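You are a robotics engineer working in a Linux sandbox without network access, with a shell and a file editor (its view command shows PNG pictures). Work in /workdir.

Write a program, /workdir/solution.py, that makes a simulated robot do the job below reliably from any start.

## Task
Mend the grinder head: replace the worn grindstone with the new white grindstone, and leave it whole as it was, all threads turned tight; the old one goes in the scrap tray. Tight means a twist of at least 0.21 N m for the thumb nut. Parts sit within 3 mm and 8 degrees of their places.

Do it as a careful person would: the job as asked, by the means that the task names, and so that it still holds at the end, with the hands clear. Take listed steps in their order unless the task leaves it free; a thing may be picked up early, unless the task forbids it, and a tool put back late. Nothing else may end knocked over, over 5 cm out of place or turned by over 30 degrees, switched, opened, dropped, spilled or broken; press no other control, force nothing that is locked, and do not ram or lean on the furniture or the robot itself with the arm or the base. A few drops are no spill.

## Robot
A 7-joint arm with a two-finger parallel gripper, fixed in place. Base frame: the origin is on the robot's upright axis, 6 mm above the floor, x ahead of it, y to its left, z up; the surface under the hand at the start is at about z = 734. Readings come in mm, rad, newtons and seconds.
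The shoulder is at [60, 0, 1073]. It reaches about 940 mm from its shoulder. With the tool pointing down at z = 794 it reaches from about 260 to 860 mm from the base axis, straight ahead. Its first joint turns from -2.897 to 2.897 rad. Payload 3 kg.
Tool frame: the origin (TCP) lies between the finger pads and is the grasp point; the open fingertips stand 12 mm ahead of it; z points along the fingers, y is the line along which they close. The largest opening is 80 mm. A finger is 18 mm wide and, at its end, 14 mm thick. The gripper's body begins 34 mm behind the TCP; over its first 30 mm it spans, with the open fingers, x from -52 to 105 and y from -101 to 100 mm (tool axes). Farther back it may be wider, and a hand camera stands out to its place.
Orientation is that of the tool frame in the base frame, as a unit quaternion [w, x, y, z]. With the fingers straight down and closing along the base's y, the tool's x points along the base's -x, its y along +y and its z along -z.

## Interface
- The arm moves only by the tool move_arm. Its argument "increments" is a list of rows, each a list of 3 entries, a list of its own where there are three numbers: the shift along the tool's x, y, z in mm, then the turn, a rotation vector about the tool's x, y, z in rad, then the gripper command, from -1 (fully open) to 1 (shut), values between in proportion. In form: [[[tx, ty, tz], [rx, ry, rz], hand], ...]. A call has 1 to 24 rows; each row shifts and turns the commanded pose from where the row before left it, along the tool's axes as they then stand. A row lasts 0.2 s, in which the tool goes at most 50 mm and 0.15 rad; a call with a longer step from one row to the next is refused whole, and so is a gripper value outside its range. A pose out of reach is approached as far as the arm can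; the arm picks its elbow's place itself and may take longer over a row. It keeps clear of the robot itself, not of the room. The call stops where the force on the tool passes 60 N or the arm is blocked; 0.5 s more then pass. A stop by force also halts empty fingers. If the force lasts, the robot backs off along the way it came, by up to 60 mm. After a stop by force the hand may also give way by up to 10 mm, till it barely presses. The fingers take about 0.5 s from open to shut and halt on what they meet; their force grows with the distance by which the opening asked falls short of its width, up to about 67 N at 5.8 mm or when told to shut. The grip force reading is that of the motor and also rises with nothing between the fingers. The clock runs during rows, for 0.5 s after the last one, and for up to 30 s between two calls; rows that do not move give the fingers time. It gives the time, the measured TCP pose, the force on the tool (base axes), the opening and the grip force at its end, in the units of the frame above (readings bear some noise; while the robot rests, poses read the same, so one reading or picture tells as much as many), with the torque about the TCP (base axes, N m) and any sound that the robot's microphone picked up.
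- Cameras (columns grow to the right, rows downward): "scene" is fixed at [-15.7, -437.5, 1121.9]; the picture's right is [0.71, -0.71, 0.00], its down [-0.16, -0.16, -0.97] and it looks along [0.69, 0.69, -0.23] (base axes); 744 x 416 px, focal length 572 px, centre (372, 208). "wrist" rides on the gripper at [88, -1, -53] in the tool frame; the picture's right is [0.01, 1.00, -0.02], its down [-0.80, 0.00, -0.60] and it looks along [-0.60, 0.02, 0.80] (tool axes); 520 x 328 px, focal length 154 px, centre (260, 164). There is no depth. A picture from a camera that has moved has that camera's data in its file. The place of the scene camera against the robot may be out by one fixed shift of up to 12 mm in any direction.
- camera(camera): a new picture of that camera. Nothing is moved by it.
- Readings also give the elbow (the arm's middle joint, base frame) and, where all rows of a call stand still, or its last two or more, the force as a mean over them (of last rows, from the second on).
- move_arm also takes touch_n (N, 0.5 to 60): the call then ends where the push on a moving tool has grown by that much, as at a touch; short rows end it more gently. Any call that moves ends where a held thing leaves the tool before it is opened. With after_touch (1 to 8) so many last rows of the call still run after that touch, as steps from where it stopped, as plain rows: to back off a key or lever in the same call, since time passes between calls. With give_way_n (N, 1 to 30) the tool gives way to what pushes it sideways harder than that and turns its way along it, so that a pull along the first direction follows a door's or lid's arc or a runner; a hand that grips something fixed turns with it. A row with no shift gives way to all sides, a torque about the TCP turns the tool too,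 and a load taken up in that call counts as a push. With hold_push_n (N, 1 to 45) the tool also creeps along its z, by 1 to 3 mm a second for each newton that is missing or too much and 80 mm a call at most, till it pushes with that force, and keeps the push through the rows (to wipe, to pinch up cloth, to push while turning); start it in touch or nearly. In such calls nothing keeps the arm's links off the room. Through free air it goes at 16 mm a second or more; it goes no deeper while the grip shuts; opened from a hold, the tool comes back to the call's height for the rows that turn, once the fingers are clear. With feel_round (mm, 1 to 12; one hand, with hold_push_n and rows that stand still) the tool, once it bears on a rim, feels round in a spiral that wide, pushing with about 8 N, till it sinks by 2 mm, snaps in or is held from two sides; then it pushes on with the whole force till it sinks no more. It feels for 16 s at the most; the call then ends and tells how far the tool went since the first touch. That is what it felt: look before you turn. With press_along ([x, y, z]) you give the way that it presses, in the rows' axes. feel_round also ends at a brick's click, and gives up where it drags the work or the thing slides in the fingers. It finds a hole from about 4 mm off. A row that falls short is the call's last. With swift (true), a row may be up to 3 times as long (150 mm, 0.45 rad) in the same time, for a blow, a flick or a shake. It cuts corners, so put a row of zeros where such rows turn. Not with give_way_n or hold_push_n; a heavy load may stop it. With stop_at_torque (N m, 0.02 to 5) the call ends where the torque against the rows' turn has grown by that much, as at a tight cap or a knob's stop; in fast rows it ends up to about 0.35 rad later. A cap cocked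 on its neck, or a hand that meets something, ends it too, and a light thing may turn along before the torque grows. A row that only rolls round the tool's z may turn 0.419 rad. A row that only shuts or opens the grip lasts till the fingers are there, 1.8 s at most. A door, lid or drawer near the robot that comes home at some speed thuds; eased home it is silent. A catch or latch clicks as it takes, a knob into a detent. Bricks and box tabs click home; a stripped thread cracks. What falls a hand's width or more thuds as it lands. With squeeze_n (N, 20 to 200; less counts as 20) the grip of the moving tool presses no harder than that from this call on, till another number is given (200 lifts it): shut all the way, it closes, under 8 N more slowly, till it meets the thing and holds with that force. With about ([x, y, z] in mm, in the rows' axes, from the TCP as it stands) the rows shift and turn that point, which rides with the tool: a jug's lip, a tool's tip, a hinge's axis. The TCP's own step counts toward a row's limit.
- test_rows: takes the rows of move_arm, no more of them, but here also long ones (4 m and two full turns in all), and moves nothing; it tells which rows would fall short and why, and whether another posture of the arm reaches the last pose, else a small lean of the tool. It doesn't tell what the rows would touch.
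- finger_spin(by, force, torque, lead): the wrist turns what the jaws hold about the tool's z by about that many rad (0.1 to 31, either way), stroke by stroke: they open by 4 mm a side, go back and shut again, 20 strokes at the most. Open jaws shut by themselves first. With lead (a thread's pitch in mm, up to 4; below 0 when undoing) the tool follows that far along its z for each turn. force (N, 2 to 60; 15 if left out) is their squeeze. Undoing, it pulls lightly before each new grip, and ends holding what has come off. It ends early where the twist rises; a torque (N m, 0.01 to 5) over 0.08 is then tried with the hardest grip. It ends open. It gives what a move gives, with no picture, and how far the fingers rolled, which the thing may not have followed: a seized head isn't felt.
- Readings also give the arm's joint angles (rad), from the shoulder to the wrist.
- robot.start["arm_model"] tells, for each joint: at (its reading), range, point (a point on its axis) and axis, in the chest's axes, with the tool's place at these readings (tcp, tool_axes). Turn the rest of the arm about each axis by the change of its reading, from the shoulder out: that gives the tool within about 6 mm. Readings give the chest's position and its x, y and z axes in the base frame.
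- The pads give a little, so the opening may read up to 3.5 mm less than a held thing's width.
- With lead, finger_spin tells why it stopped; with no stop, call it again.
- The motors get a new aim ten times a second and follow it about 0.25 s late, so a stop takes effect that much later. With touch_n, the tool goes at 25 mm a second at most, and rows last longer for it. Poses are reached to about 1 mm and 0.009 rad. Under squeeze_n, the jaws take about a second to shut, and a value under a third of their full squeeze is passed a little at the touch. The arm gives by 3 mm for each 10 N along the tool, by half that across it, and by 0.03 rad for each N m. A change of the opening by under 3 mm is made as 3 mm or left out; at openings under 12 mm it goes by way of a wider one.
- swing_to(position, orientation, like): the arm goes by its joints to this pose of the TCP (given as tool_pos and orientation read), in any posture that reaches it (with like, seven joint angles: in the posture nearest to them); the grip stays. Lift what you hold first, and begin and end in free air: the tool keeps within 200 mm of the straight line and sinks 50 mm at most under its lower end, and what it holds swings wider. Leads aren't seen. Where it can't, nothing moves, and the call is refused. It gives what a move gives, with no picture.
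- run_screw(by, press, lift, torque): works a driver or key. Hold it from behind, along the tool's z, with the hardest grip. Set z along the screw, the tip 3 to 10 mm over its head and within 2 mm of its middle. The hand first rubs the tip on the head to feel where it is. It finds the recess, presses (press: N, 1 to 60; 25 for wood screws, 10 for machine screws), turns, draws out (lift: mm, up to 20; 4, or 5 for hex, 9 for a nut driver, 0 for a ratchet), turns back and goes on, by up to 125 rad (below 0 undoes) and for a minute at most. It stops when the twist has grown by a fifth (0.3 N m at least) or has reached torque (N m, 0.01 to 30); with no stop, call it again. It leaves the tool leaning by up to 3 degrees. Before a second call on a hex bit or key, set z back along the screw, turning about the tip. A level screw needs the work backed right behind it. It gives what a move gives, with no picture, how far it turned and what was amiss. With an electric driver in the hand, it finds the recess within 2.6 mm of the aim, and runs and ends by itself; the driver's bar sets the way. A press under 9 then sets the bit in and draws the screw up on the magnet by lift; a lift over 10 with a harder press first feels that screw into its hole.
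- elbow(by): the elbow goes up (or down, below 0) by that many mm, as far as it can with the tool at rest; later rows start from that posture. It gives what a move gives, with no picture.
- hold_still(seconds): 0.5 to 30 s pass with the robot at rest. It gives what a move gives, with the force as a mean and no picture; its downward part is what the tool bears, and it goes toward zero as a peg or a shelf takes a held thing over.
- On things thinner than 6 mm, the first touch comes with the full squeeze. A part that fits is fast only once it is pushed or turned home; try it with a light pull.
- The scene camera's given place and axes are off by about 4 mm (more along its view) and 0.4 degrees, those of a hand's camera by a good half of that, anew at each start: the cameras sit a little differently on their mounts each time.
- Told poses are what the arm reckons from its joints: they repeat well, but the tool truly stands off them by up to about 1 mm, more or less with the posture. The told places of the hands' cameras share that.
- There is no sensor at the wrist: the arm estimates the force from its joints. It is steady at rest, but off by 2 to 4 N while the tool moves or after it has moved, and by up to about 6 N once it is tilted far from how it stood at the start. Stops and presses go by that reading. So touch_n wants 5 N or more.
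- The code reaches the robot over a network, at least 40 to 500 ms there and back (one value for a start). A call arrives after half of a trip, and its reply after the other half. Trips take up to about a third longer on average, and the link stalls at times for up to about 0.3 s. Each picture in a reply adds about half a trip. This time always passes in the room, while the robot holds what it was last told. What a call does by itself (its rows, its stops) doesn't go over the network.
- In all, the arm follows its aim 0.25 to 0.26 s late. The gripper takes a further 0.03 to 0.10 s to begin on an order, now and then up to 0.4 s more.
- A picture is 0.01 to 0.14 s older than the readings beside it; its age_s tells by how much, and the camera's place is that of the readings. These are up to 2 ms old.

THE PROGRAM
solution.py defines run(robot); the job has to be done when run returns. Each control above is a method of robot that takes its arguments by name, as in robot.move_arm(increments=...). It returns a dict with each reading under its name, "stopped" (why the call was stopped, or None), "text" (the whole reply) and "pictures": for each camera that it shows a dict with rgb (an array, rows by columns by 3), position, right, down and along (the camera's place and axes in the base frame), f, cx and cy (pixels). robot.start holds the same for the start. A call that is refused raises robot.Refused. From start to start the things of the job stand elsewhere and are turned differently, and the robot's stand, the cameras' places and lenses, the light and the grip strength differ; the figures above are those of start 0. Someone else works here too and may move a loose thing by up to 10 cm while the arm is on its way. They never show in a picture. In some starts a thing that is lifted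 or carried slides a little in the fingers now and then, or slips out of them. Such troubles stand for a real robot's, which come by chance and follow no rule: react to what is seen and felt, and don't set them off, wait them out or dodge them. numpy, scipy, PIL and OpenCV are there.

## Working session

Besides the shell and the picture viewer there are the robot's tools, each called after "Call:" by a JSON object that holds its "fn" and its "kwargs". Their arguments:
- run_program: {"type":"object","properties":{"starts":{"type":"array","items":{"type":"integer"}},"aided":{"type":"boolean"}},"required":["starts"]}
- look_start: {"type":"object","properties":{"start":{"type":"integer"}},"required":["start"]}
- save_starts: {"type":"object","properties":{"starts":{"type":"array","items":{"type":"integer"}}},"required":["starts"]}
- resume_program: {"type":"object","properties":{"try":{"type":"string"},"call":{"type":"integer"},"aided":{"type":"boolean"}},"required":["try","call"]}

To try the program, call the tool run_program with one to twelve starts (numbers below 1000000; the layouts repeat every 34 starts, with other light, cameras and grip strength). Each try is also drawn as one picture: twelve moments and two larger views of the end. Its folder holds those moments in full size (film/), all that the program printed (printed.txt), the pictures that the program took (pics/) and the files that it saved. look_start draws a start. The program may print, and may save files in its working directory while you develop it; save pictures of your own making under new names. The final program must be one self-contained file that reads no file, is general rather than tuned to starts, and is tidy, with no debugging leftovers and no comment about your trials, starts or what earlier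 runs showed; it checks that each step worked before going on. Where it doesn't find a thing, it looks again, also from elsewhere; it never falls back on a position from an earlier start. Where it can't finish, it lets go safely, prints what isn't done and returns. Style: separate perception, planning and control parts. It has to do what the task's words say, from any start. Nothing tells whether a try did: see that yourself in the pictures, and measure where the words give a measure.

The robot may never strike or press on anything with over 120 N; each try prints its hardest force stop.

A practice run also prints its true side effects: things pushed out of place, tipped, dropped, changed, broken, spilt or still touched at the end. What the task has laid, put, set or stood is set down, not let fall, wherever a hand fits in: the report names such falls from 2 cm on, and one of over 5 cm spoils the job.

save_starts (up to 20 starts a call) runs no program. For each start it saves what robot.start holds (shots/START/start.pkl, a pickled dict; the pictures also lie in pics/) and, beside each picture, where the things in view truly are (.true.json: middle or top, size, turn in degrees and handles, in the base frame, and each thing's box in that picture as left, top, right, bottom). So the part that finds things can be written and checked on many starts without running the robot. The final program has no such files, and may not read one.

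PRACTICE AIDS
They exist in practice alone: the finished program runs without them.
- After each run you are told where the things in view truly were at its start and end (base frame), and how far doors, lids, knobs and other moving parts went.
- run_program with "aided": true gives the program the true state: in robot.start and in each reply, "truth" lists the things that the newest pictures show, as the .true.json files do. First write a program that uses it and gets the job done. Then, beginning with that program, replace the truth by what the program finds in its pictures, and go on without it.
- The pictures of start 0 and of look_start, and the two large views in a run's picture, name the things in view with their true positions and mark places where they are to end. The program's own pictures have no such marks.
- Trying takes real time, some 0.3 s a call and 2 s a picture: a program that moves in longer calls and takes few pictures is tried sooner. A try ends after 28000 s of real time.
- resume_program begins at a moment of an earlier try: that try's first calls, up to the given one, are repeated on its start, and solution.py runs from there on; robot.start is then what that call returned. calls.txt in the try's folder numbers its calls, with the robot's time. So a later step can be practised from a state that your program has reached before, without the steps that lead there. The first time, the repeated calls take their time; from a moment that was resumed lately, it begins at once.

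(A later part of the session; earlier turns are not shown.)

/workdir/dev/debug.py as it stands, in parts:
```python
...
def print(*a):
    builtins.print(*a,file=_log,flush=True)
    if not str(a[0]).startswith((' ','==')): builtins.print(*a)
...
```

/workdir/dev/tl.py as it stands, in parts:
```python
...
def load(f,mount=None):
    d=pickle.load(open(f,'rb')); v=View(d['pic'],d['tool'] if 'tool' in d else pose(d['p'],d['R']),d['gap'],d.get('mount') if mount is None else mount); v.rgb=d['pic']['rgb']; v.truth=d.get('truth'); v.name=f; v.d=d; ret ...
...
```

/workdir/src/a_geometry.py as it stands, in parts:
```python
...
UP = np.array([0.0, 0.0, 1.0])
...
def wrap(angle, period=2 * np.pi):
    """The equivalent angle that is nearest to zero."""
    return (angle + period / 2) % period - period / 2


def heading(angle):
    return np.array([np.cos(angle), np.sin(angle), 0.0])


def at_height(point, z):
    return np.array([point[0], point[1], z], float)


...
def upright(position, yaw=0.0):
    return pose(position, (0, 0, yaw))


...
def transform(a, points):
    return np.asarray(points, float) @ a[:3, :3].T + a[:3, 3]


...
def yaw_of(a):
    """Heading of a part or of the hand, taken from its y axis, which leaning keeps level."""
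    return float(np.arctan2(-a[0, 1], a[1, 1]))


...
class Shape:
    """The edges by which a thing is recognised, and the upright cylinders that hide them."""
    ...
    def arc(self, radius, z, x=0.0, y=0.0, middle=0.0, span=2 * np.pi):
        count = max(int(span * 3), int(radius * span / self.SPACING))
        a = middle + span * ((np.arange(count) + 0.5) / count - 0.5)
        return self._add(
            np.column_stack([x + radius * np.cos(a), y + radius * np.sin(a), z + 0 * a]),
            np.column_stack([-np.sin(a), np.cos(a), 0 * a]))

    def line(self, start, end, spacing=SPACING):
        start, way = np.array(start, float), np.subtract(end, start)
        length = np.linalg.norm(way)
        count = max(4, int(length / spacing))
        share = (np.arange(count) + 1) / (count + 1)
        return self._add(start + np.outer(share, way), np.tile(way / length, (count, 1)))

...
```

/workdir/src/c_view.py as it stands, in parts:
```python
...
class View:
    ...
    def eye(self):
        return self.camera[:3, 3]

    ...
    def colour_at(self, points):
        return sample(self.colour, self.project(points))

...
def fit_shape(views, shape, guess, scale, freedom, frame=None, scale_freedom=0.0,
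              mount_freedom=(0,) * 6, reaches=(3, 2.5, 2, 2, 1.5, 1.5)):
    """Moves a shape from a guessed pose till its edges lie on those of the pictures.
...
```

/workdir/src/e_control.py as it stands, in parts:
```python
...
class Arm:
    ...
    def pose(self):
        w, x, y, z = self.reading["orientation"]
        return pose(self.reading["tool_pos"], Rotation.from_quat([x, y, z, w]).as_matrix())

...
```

View /workdir/pics/t.png

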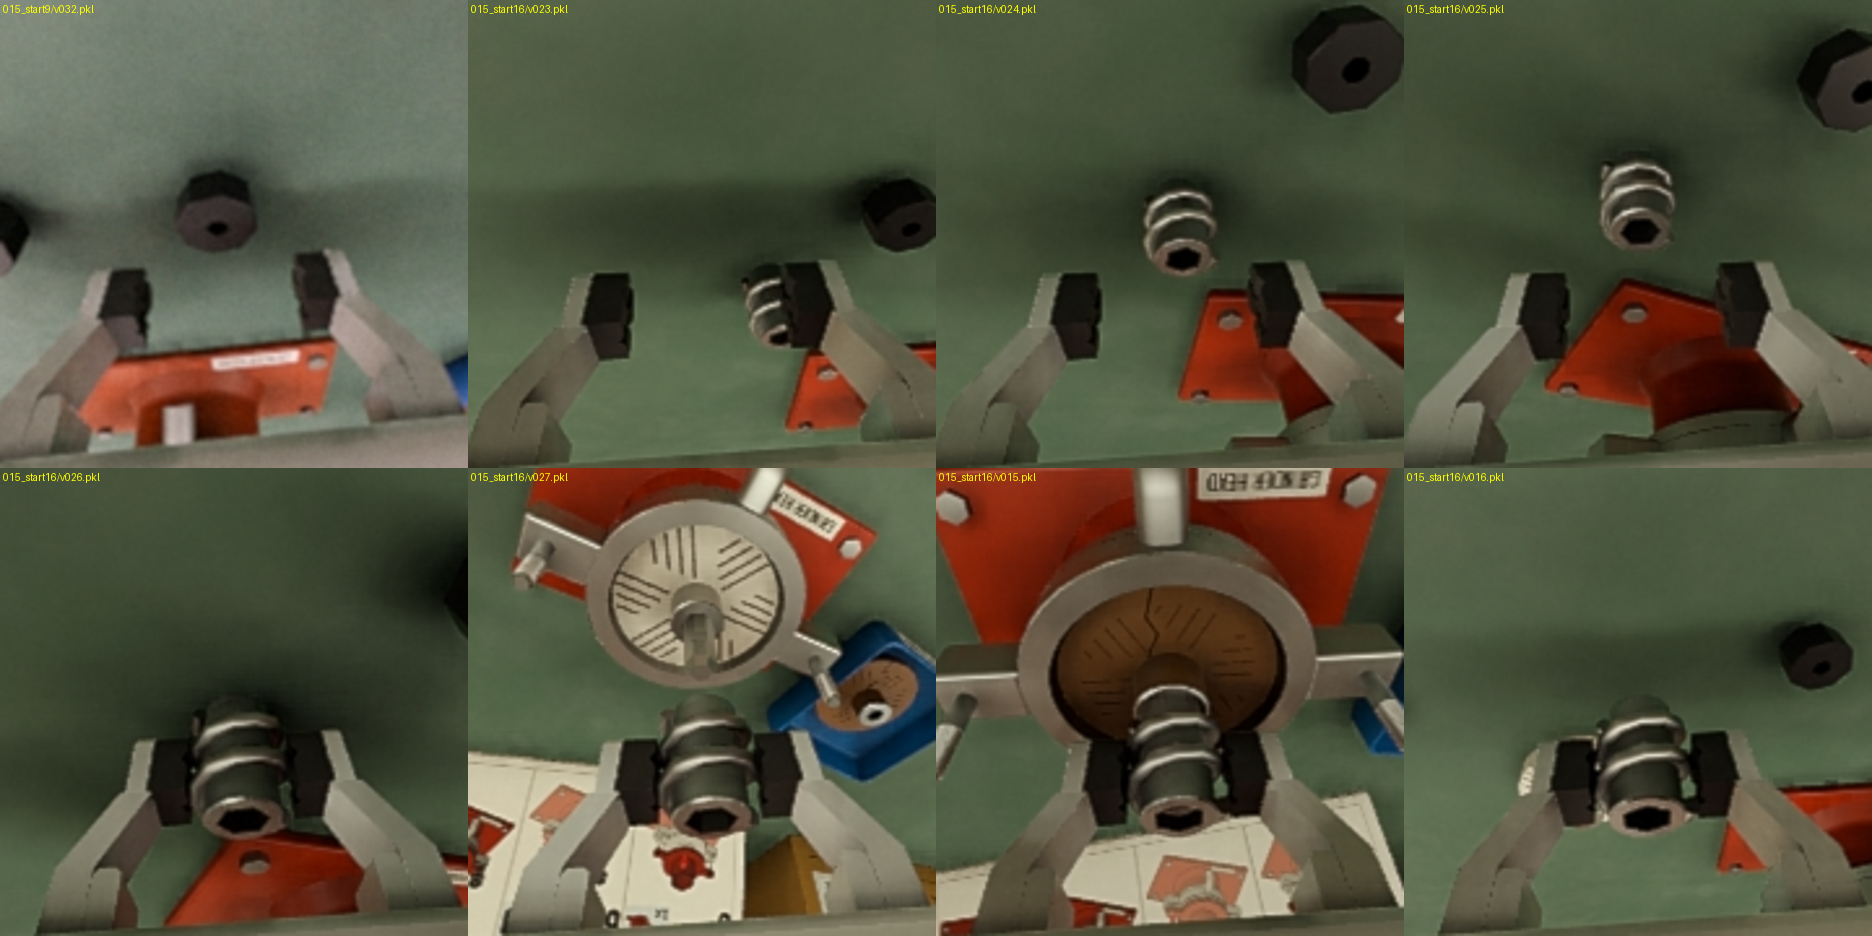

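View /workdir/runs/015_start5/film.png

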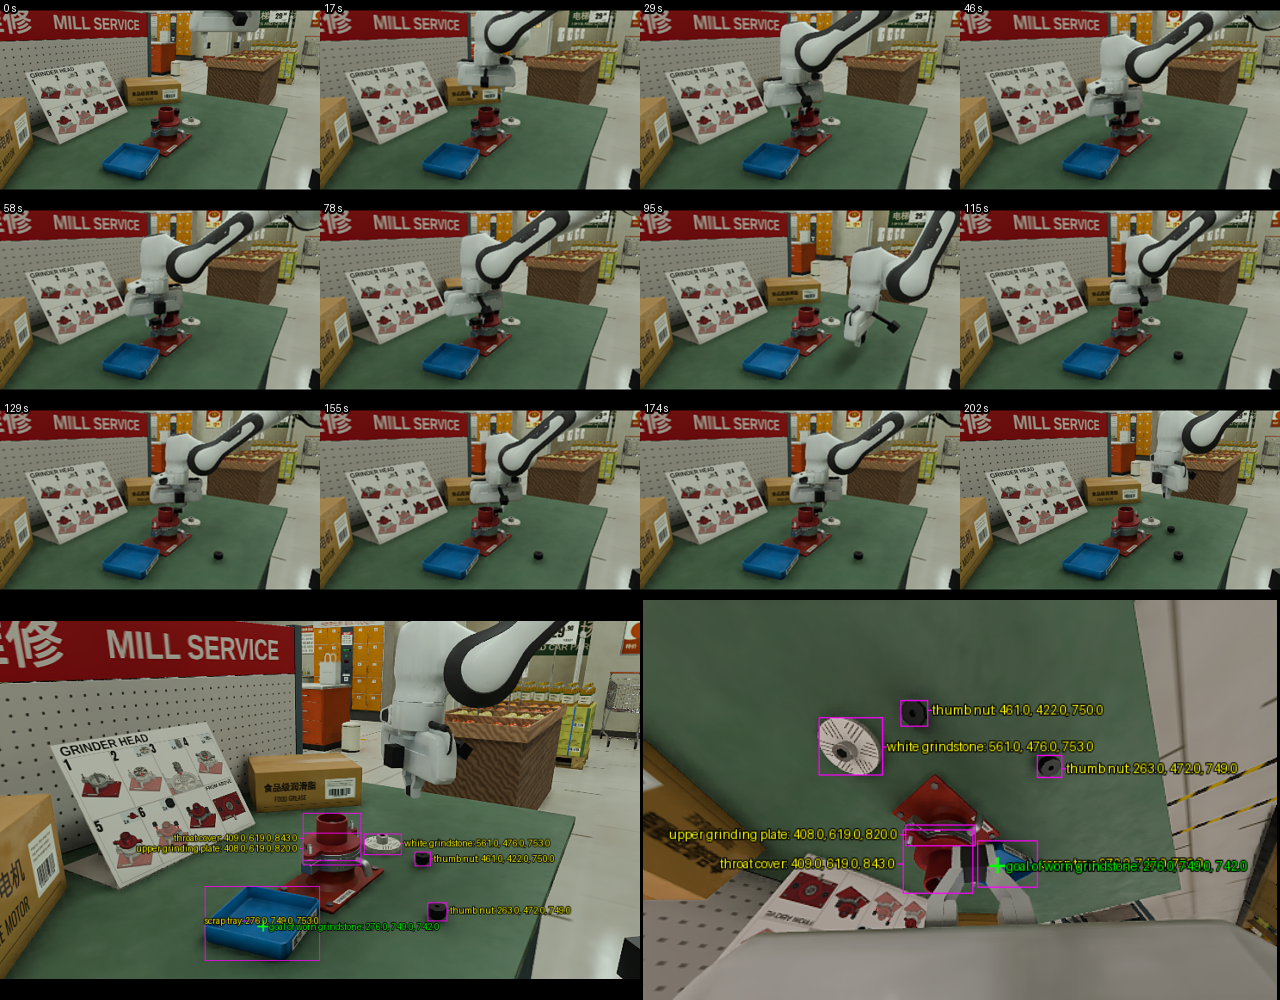

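```bash
cd /workdir && cat > dev/t4.py <<'EOF'
exec(open('dev/tl.py').read())
np.set_printoptions(suppress=True,precision=2,linewidth=200)
M=pose([-1.49,1.19,-1.85],[.0048,-.0006,.0029])
vs=[load(f'runs/{a}_start0/{t}.pkl',M) for a,t in(('008','c7'),('008','d0'),('009','au0'),('009','au1'),('009','au2'))]+[load(f) for f in sorted(glob.glob('runs/015_start*/v*.pkl'))]
def hexa(sp,ring=10.8):
    s=Shape(); c=[6.6*heading(np.pi/2+k*np.pi/3)+34.4*UP for k in range(7)]
    for a,b in zip(c,c[1:]): s.line(a,b,sp)
    return s.arc(ring,34.4)
def phase(v,place,k,r=6.15):
    a=np.arange(120)*np.pi/60; z=0
    for rr in (r-.5,r,r+.5):
        g=v.colour_at(transform(place,k*np.column_stack([rr*np.cos(a),rr*np.sin(a),34.4+0*a]))).sum(1)
        z+=np.sum(g*np.exp(6j*a))
    return np.angle(z)/6
for v in vs:
    t=[t for t in v.truth if t['name']=='feed auger']
    if not t: continue
    t=t[0]; k=v.d['things'][0]['scale'] if v.d.get('things') else 1
    P=upright(at_height(t['centre'],t['foot_top_z'][0]),np.radians(t['yaw']))
    d=np.linalg.norm(v.eye-t['centre'])
    if d>220 or 800<P[2,3]<840: continue
    out=[]
    for sp in (2.5,.6):
      for dy in (-.15,.15):
        r=fit_shape([v],hexa(sp),P@upright((0,0,0),dy),k,(3,3,0,0,0,.3),reaches=(4,3,2,2,2,1.5,1.5,1.5))
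        out.append(np.degrees(wrap(yaw_of(r.place)-yaw_of(P))))
    print(v.name[5:],int(d),'elev',int(np.degrees(np.arcsin((v.eye[2]-t['foot_top_z'][1])/d))),np.array(out),'phase',round(out[-1]+np.degrees(phase(v,r.place,k)),1),(r.place-P)[:2,3],round(r.quality,2))
EOF
python3 dev/t4.py;  grep -E 'hold|LETGO|  T |spot' runs/015_start2/log.txt | grep -A1 -i auger | cut -c1-200; grep -E 'tighten|screw_on|slide_on' runs/015_start2/log.txt | tail -32 | cut -c1-150
```

```text
008_start0/c7.pkl 136 elev 39 [-1.05  3.45 -0.91  0.6 ] phase -0.3 [ 0.74 -0.1 ] 0.74
008_start0/d0.pkl 104 elev 54 [ 0.02  1.18 -0.04  0.21] phase -0.3 [0.53 0.01] 0.75
009_start0/au0.pkl 125 elev 34 [-4.91 -1.62 -3.4  -2.19] phase -2.8 [ 1.09 -0.32] 0.74
009_start0/au1.pkl 108 elev 25 [-2.35 -0.82 -2.03 -1.44] phase -1.8 [1.68 0.28] 0.55
009_start0/au2.pkl 108 elev 24 [-1.93  0.28 -1.52 -0.99] phase -0.9 [1.43 0.01] 0.57
015_start16/v016.pkl 116 elev 24 [-1.97  1.62  0.02  1.51] phase -0.4 [ 0.04 -0.17] 0.78
015_start16/v020.pkl 135 elev 36 [-5.27 -0.5  -3.6  -1.16] phase -8.6 [-0.5  -0.42] 0.43
015_start16/v021.pkl 97 elev 31 [-8.59  8.13 -1.29 10.38] phase 3.8 [ 0.84 -0.56] 0.18
015_start16/v023.pkl 202 elev 25 [-4.38  7.79 -0.93  8.45] phase -6.7 [-0.57 -1.18] 0.76
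015_start16/v024.pkl 150 elev 35 [-2.94  1.63 -0.98  0.64] phase 0.6 [ 0.05 -0.49] 0.81
015_start16/v025.pkl 140 elev 38 [-1.02  0.52 -0.2   1.21] phase -0.7 [-0.17 -1.14] 0.78
015_start16/v026.pkl 114 elev 24 [-1.64  1.    0.01  1.18] phase -0.3 [1.05 0.25] 0.78
015_start16/v027.pkl 114 elev 24 [-5.17  7.18 -1.05  1.93] phase 0.1 [1.21 0.23] 0.57
015_start2/v016.pkl 110 elev 22 [-0.21  7.49  3.17  6.24] phase 0.6 [0.89 0.35] 0.7
015_start2/v020.pkl 112 elev 41 [0.13 1.04 0.38 0.58] phase 0.3 [-0.5   0.16] 0.68
015_start2/v021.pkl 84 elev 32 [ -8.61   9.74 -14.38  11.9 ] phase 17.2 [-0.51  0.56] 0.23
015_start2/v023.pkl 134 elev 37 [-6.3   3.43 -3.54  1.91] phase -0.2 [0.89 0.72] 0.69
015_start2/v024.pkl 109 elev 23 [-2.13  5.29  2.24  5.02] phase 1.6 [2.49 1.54] 0.73
015_start2/v025.pkl 110 elev 23 [-2.17  4.06  0.89  7.3 ] phase 1.4 [0.31 0.13] 0.68
015_start9/v023.pkl 137 elev 36 [-5.45  2.2  -2.34  1.33] phase 1.5 [ 0.25 -0.31] 0.72
015_start9/v024.pkl 112 elev 22 [-4.97  5.34 -1.98  2.85] phase -0.6 [ 0.92 -0.03] 0.72
015_start9/v025.pkl 112 elev 22 [-6.66 -2.26 -5.68 -3.47] phase -1.8 [2.   1.36] 0.66
     T feed auger [498.0, 650.0, 830.0] -40.0 0 [813.0, 848.0]
     T throat cover [498.0, 651.0, 834.0] -40.0 0 [809.0, 859.0]
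--
   hold auger q 0.48 at [-1.72 -0.37 26.13] d [-1.34 -0.37 -0.  ] rot deg [ 0.   -0.   -0.06] [498.71 650.64 813.37] yaw -40.0 tilt 0.0
     T feed auger [498.0, 650.0, 830.0] -40.0 0 [813.0, 848.0]
  #149 picture v016 ['update_hold']
   hold auger q 0.77 at [-4.13 -0.23 27.34] d [-2.41  0.14  1.21] rot deg [ 0.    0.65 -0.53] [448.35 410.91 789.87] yaw -39.5 tilt 0.5
     T feed auger [446.0, 409.0, 808.0] -40.0 0 [791.0, 825.0]
   LETGO auger [447.88 408.31 730.67] yaw -40.0 tilt 0.2 vs seat [ -49.76 -241.47  -82.7 ] over table -0.16
   hold worn grindstone q 0.36 at [-0.51 -0.23 28.41] d [-0.7  -0.23 -0.  ] rot deg [ 0.    0.   -0.17] [498.35 650.1  784.69] yaw -39.9 tilt 0.0
--
   spot auger True [447.12 408.15 730.84] yaw -45.6 tilt 0.0 moved 0.8
     T feed auger [447.0, 408.0, 748.0] -40.0 0 [730.0, 765.0]
   hold auger q 0.59 at [-1.27  0.27 26.46] d [-1.04  0.27 -0.  ] rot deg [ 0.   -0.   -0.53] [448.24 408.49 730.84] yaw -45.1 tilt 0.0
     T feed auger [447.0, 408.0, 748.0] -39.0 0 [730.0, 765.0]
  #189 picture v025 ['update_hold']
   hold auger q 0.7 at [-3.41 -0.19 28.05] d [-2.14 -0.46  1.59] rot deg [-0.   -1.07  0.5 ] [499.75 651.16 867.04] yaw -40.8 tilt 1.2
     T feed auger [498.0, 649.0, 885.0] -34.0 0 [868.0, 902.0]
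   LETGO auger [498.35 651.01 813.35] yaw -39.9 tilt 0.4 vs seat [ 0.71  1.23 -0.02] over table 82.51
   spot upper plate True [ 94.08 719.33 730.84] yaw -39.3 tilt 0.0 moved 1.0
  #284 t553.2 slide_on n2 p[551.7, 603.7, 851.9] y179.1 F[-1.2, -1.1, 0.9] Mz0.0 g28.8/42.6 
  #285 t554.9 slide_on n6 p[552.5, 604.8, 840.8] y179.5 F[2.1, 2.4, 1.7] Mz0.06 g28.8/43.7 stopped in row 6: the force on the tool changed by as much 
  #286 t555.7 screw_on n1 p[552.5, 604.8, 840.8] y179.5 F[1.2, 1.2, 5.0] Mz0.05 g28.8/42.8 
  #287 t560.8 screw_on n23 p[552.3, 604.7, 840.3] y-0.5 F[3.5, 4.3, 1.7] Mz0.13 g28.8/42.8 
  #291 t568.2 screw_on n8 p[553.1, 605.6, 837.0] y54.4 F[-2.7, 0.1, 0.1] Mz0.07 g29.6/43.0 stopped in row 7: the torque grew by the amount asked; the 
  #292 t568.9 tighten n1 p[553.2, 605.5, 837.0] y48.8 F[-0.3, -0.1, -0.6] Mz-0.05 g29.6/42.7 
  #293 t569.6 tighten n1 p[553.2, 605.4, 837.0] y43.0 F[-0.6, -0.3, 0.4] Mz0.0 g29.6/42.7 
  #294 t570.4 tighten n1 p[553.3, 605.3, 837.0] y37.4 F[-1.9, -1.3, 0.5] Mz-0.02 g29.6/42.7 
  #295 t571.1 tighten n1 p[553.4, 605.3, 837.0] y31.5 F[-2.6, -1.7, 0.1] Mz0.06 g29.6/43.1 
  #296 t571.9 tighten n1 p[553.4, 605.2, 836.9] y26.1 F[-2.2, -0.2, 1.0] Mz0.05 g29.6/42.3 
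  #297 t572.6 tighten n1 p[553.5, 605.1, 836.9] y20.2 F[-3.0, -0.5, -0.1] Mz0.09 g29.6/42.8 
  #298 t573.4 tighten n1 p[553.7, 605.2, 836.8] y14.2 F[-2.3, -3.4, -0.9] Mz0.06 g29.6/42.8 
  #299 t574.1 tighten n1 p[553.7, 605.1, 836.8] y8.7 F[-2.4, -2.2, -1.1] Mz0.1 g29.6/43.2 
  #300 t574.8 tighten n1 p[553.7, 604.9, 836.8] y3.1 F[-3.3, -2.4, -0.4] Mz0.16 g29.6/42.7 
  #301 t575.6 tighten n1 p[553.8, 604.8, 836.8] y-2.7 F[-4.1, -2.2, 1.0] Mz0.2 g29.6/43.2 
  #303 t581.3 screw_on n8 p[553.5, 604.7, 835.9] y-1.0 F[2.0, 3.2, 2.9] Mz0.03 g29.6/42.8 
  #305 t587.8 screw_on n8 p[555.0, 604.4, 834.1] y-0.7 F[10.2, 9.6, 0.8] Mz-0.02 g29.6/43.4 
  #307 t594.7 screw_on n8 p[553.7, 604.8, 833.3] y-0.7 F[2.9, 2.0, -0.3] Mz-0.01 g29.6/43.1 
  #309 t600.8 screw_on n8 p[554.2, 604.9, 831.8] y-0.6 F[5.1, 6.8, 0.7] Mz-0.01 g29.6/43.0 
  #311 t607.7 screw_on n8 p[554.2, 604.5, 830.3] y-0.8 F[5.2, 8.6, 1.6] Mz-0.09 g29.6/43.2 
  #313 t613.8 screw_on n8 p[553.7, 604.6, 830.6] y-0.6 F[4.5, 7.1, 0.2] Mz0.12 g29.2/42.8 
  #315 t619.9 screw_on n8 p[553.5, 604.7, 830.4] y-0.3 F[2.4, 8.1, -0.2] Mz-0.01 g29.2/42.8 
  #317 t626.0 screw_on n8 p[552.9, 604.8, 830.7] y-0.6 F[2.7, 9.0, -1.0] Mz0.01 g29.2/43.1 
  #319 t632.5 screw_on n8 p[552.6, 605.0, 830.6] y-0.7 F[3.2, 8.6, 1.2] Mz0.06 g29.2/42.6 
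  #321 t641.4 screw_on n23 p[553.3, 604.7, 830.3] y-0.8 F[1.8, 6.2, 1.3] Mz0.05 g29.2/43.2 
  #323 t650.5 screw_on n23 p[554.0, 604.9, 831.2] y-0.6 F[6.3, 11.3, -0.1] Mz0.11 g29.6/43.1 
  #325 t657.7 screw_on n23 p[552.6, 605.8, 830.7] y86.5 F[-5.0, -1.7, 1.6] Mz0.33 g29.6/43.1 stopped in row 13: the torque grew by the amount asked; t
  #326 t658.4 tighten n1 p[552.7, 605.8, 830.7] y81.8 F[-2.4, -1.9, 1.6] Mz0.6 g29.6/43.5 
  #327 t659.2 tighten n1 p[552.8, 605.8, 830.7] y76.2 F[-1.4, 1.5, 0.9] Mz0.3 g29.6/42.8 
  #328 t659.9 tighten n1 p[552.9, 605.8, 830.7] y70.9 F[1.1, 1.9, 0.6] Mz0.9 g29.6/43.1 
  #329 t660.7 tighten n1 p[552.9, 605.5, 830.8] y65.1 F[0.7, 1.7, 2.4] Mz0.53 g29.6/42.7 
  #330 t661.4 tighten n1 p[552.9, 605.4, 830.8] y59.1 F[3.5, 3.7, 3.2] Mz0.63 g29.6/43.3 
```

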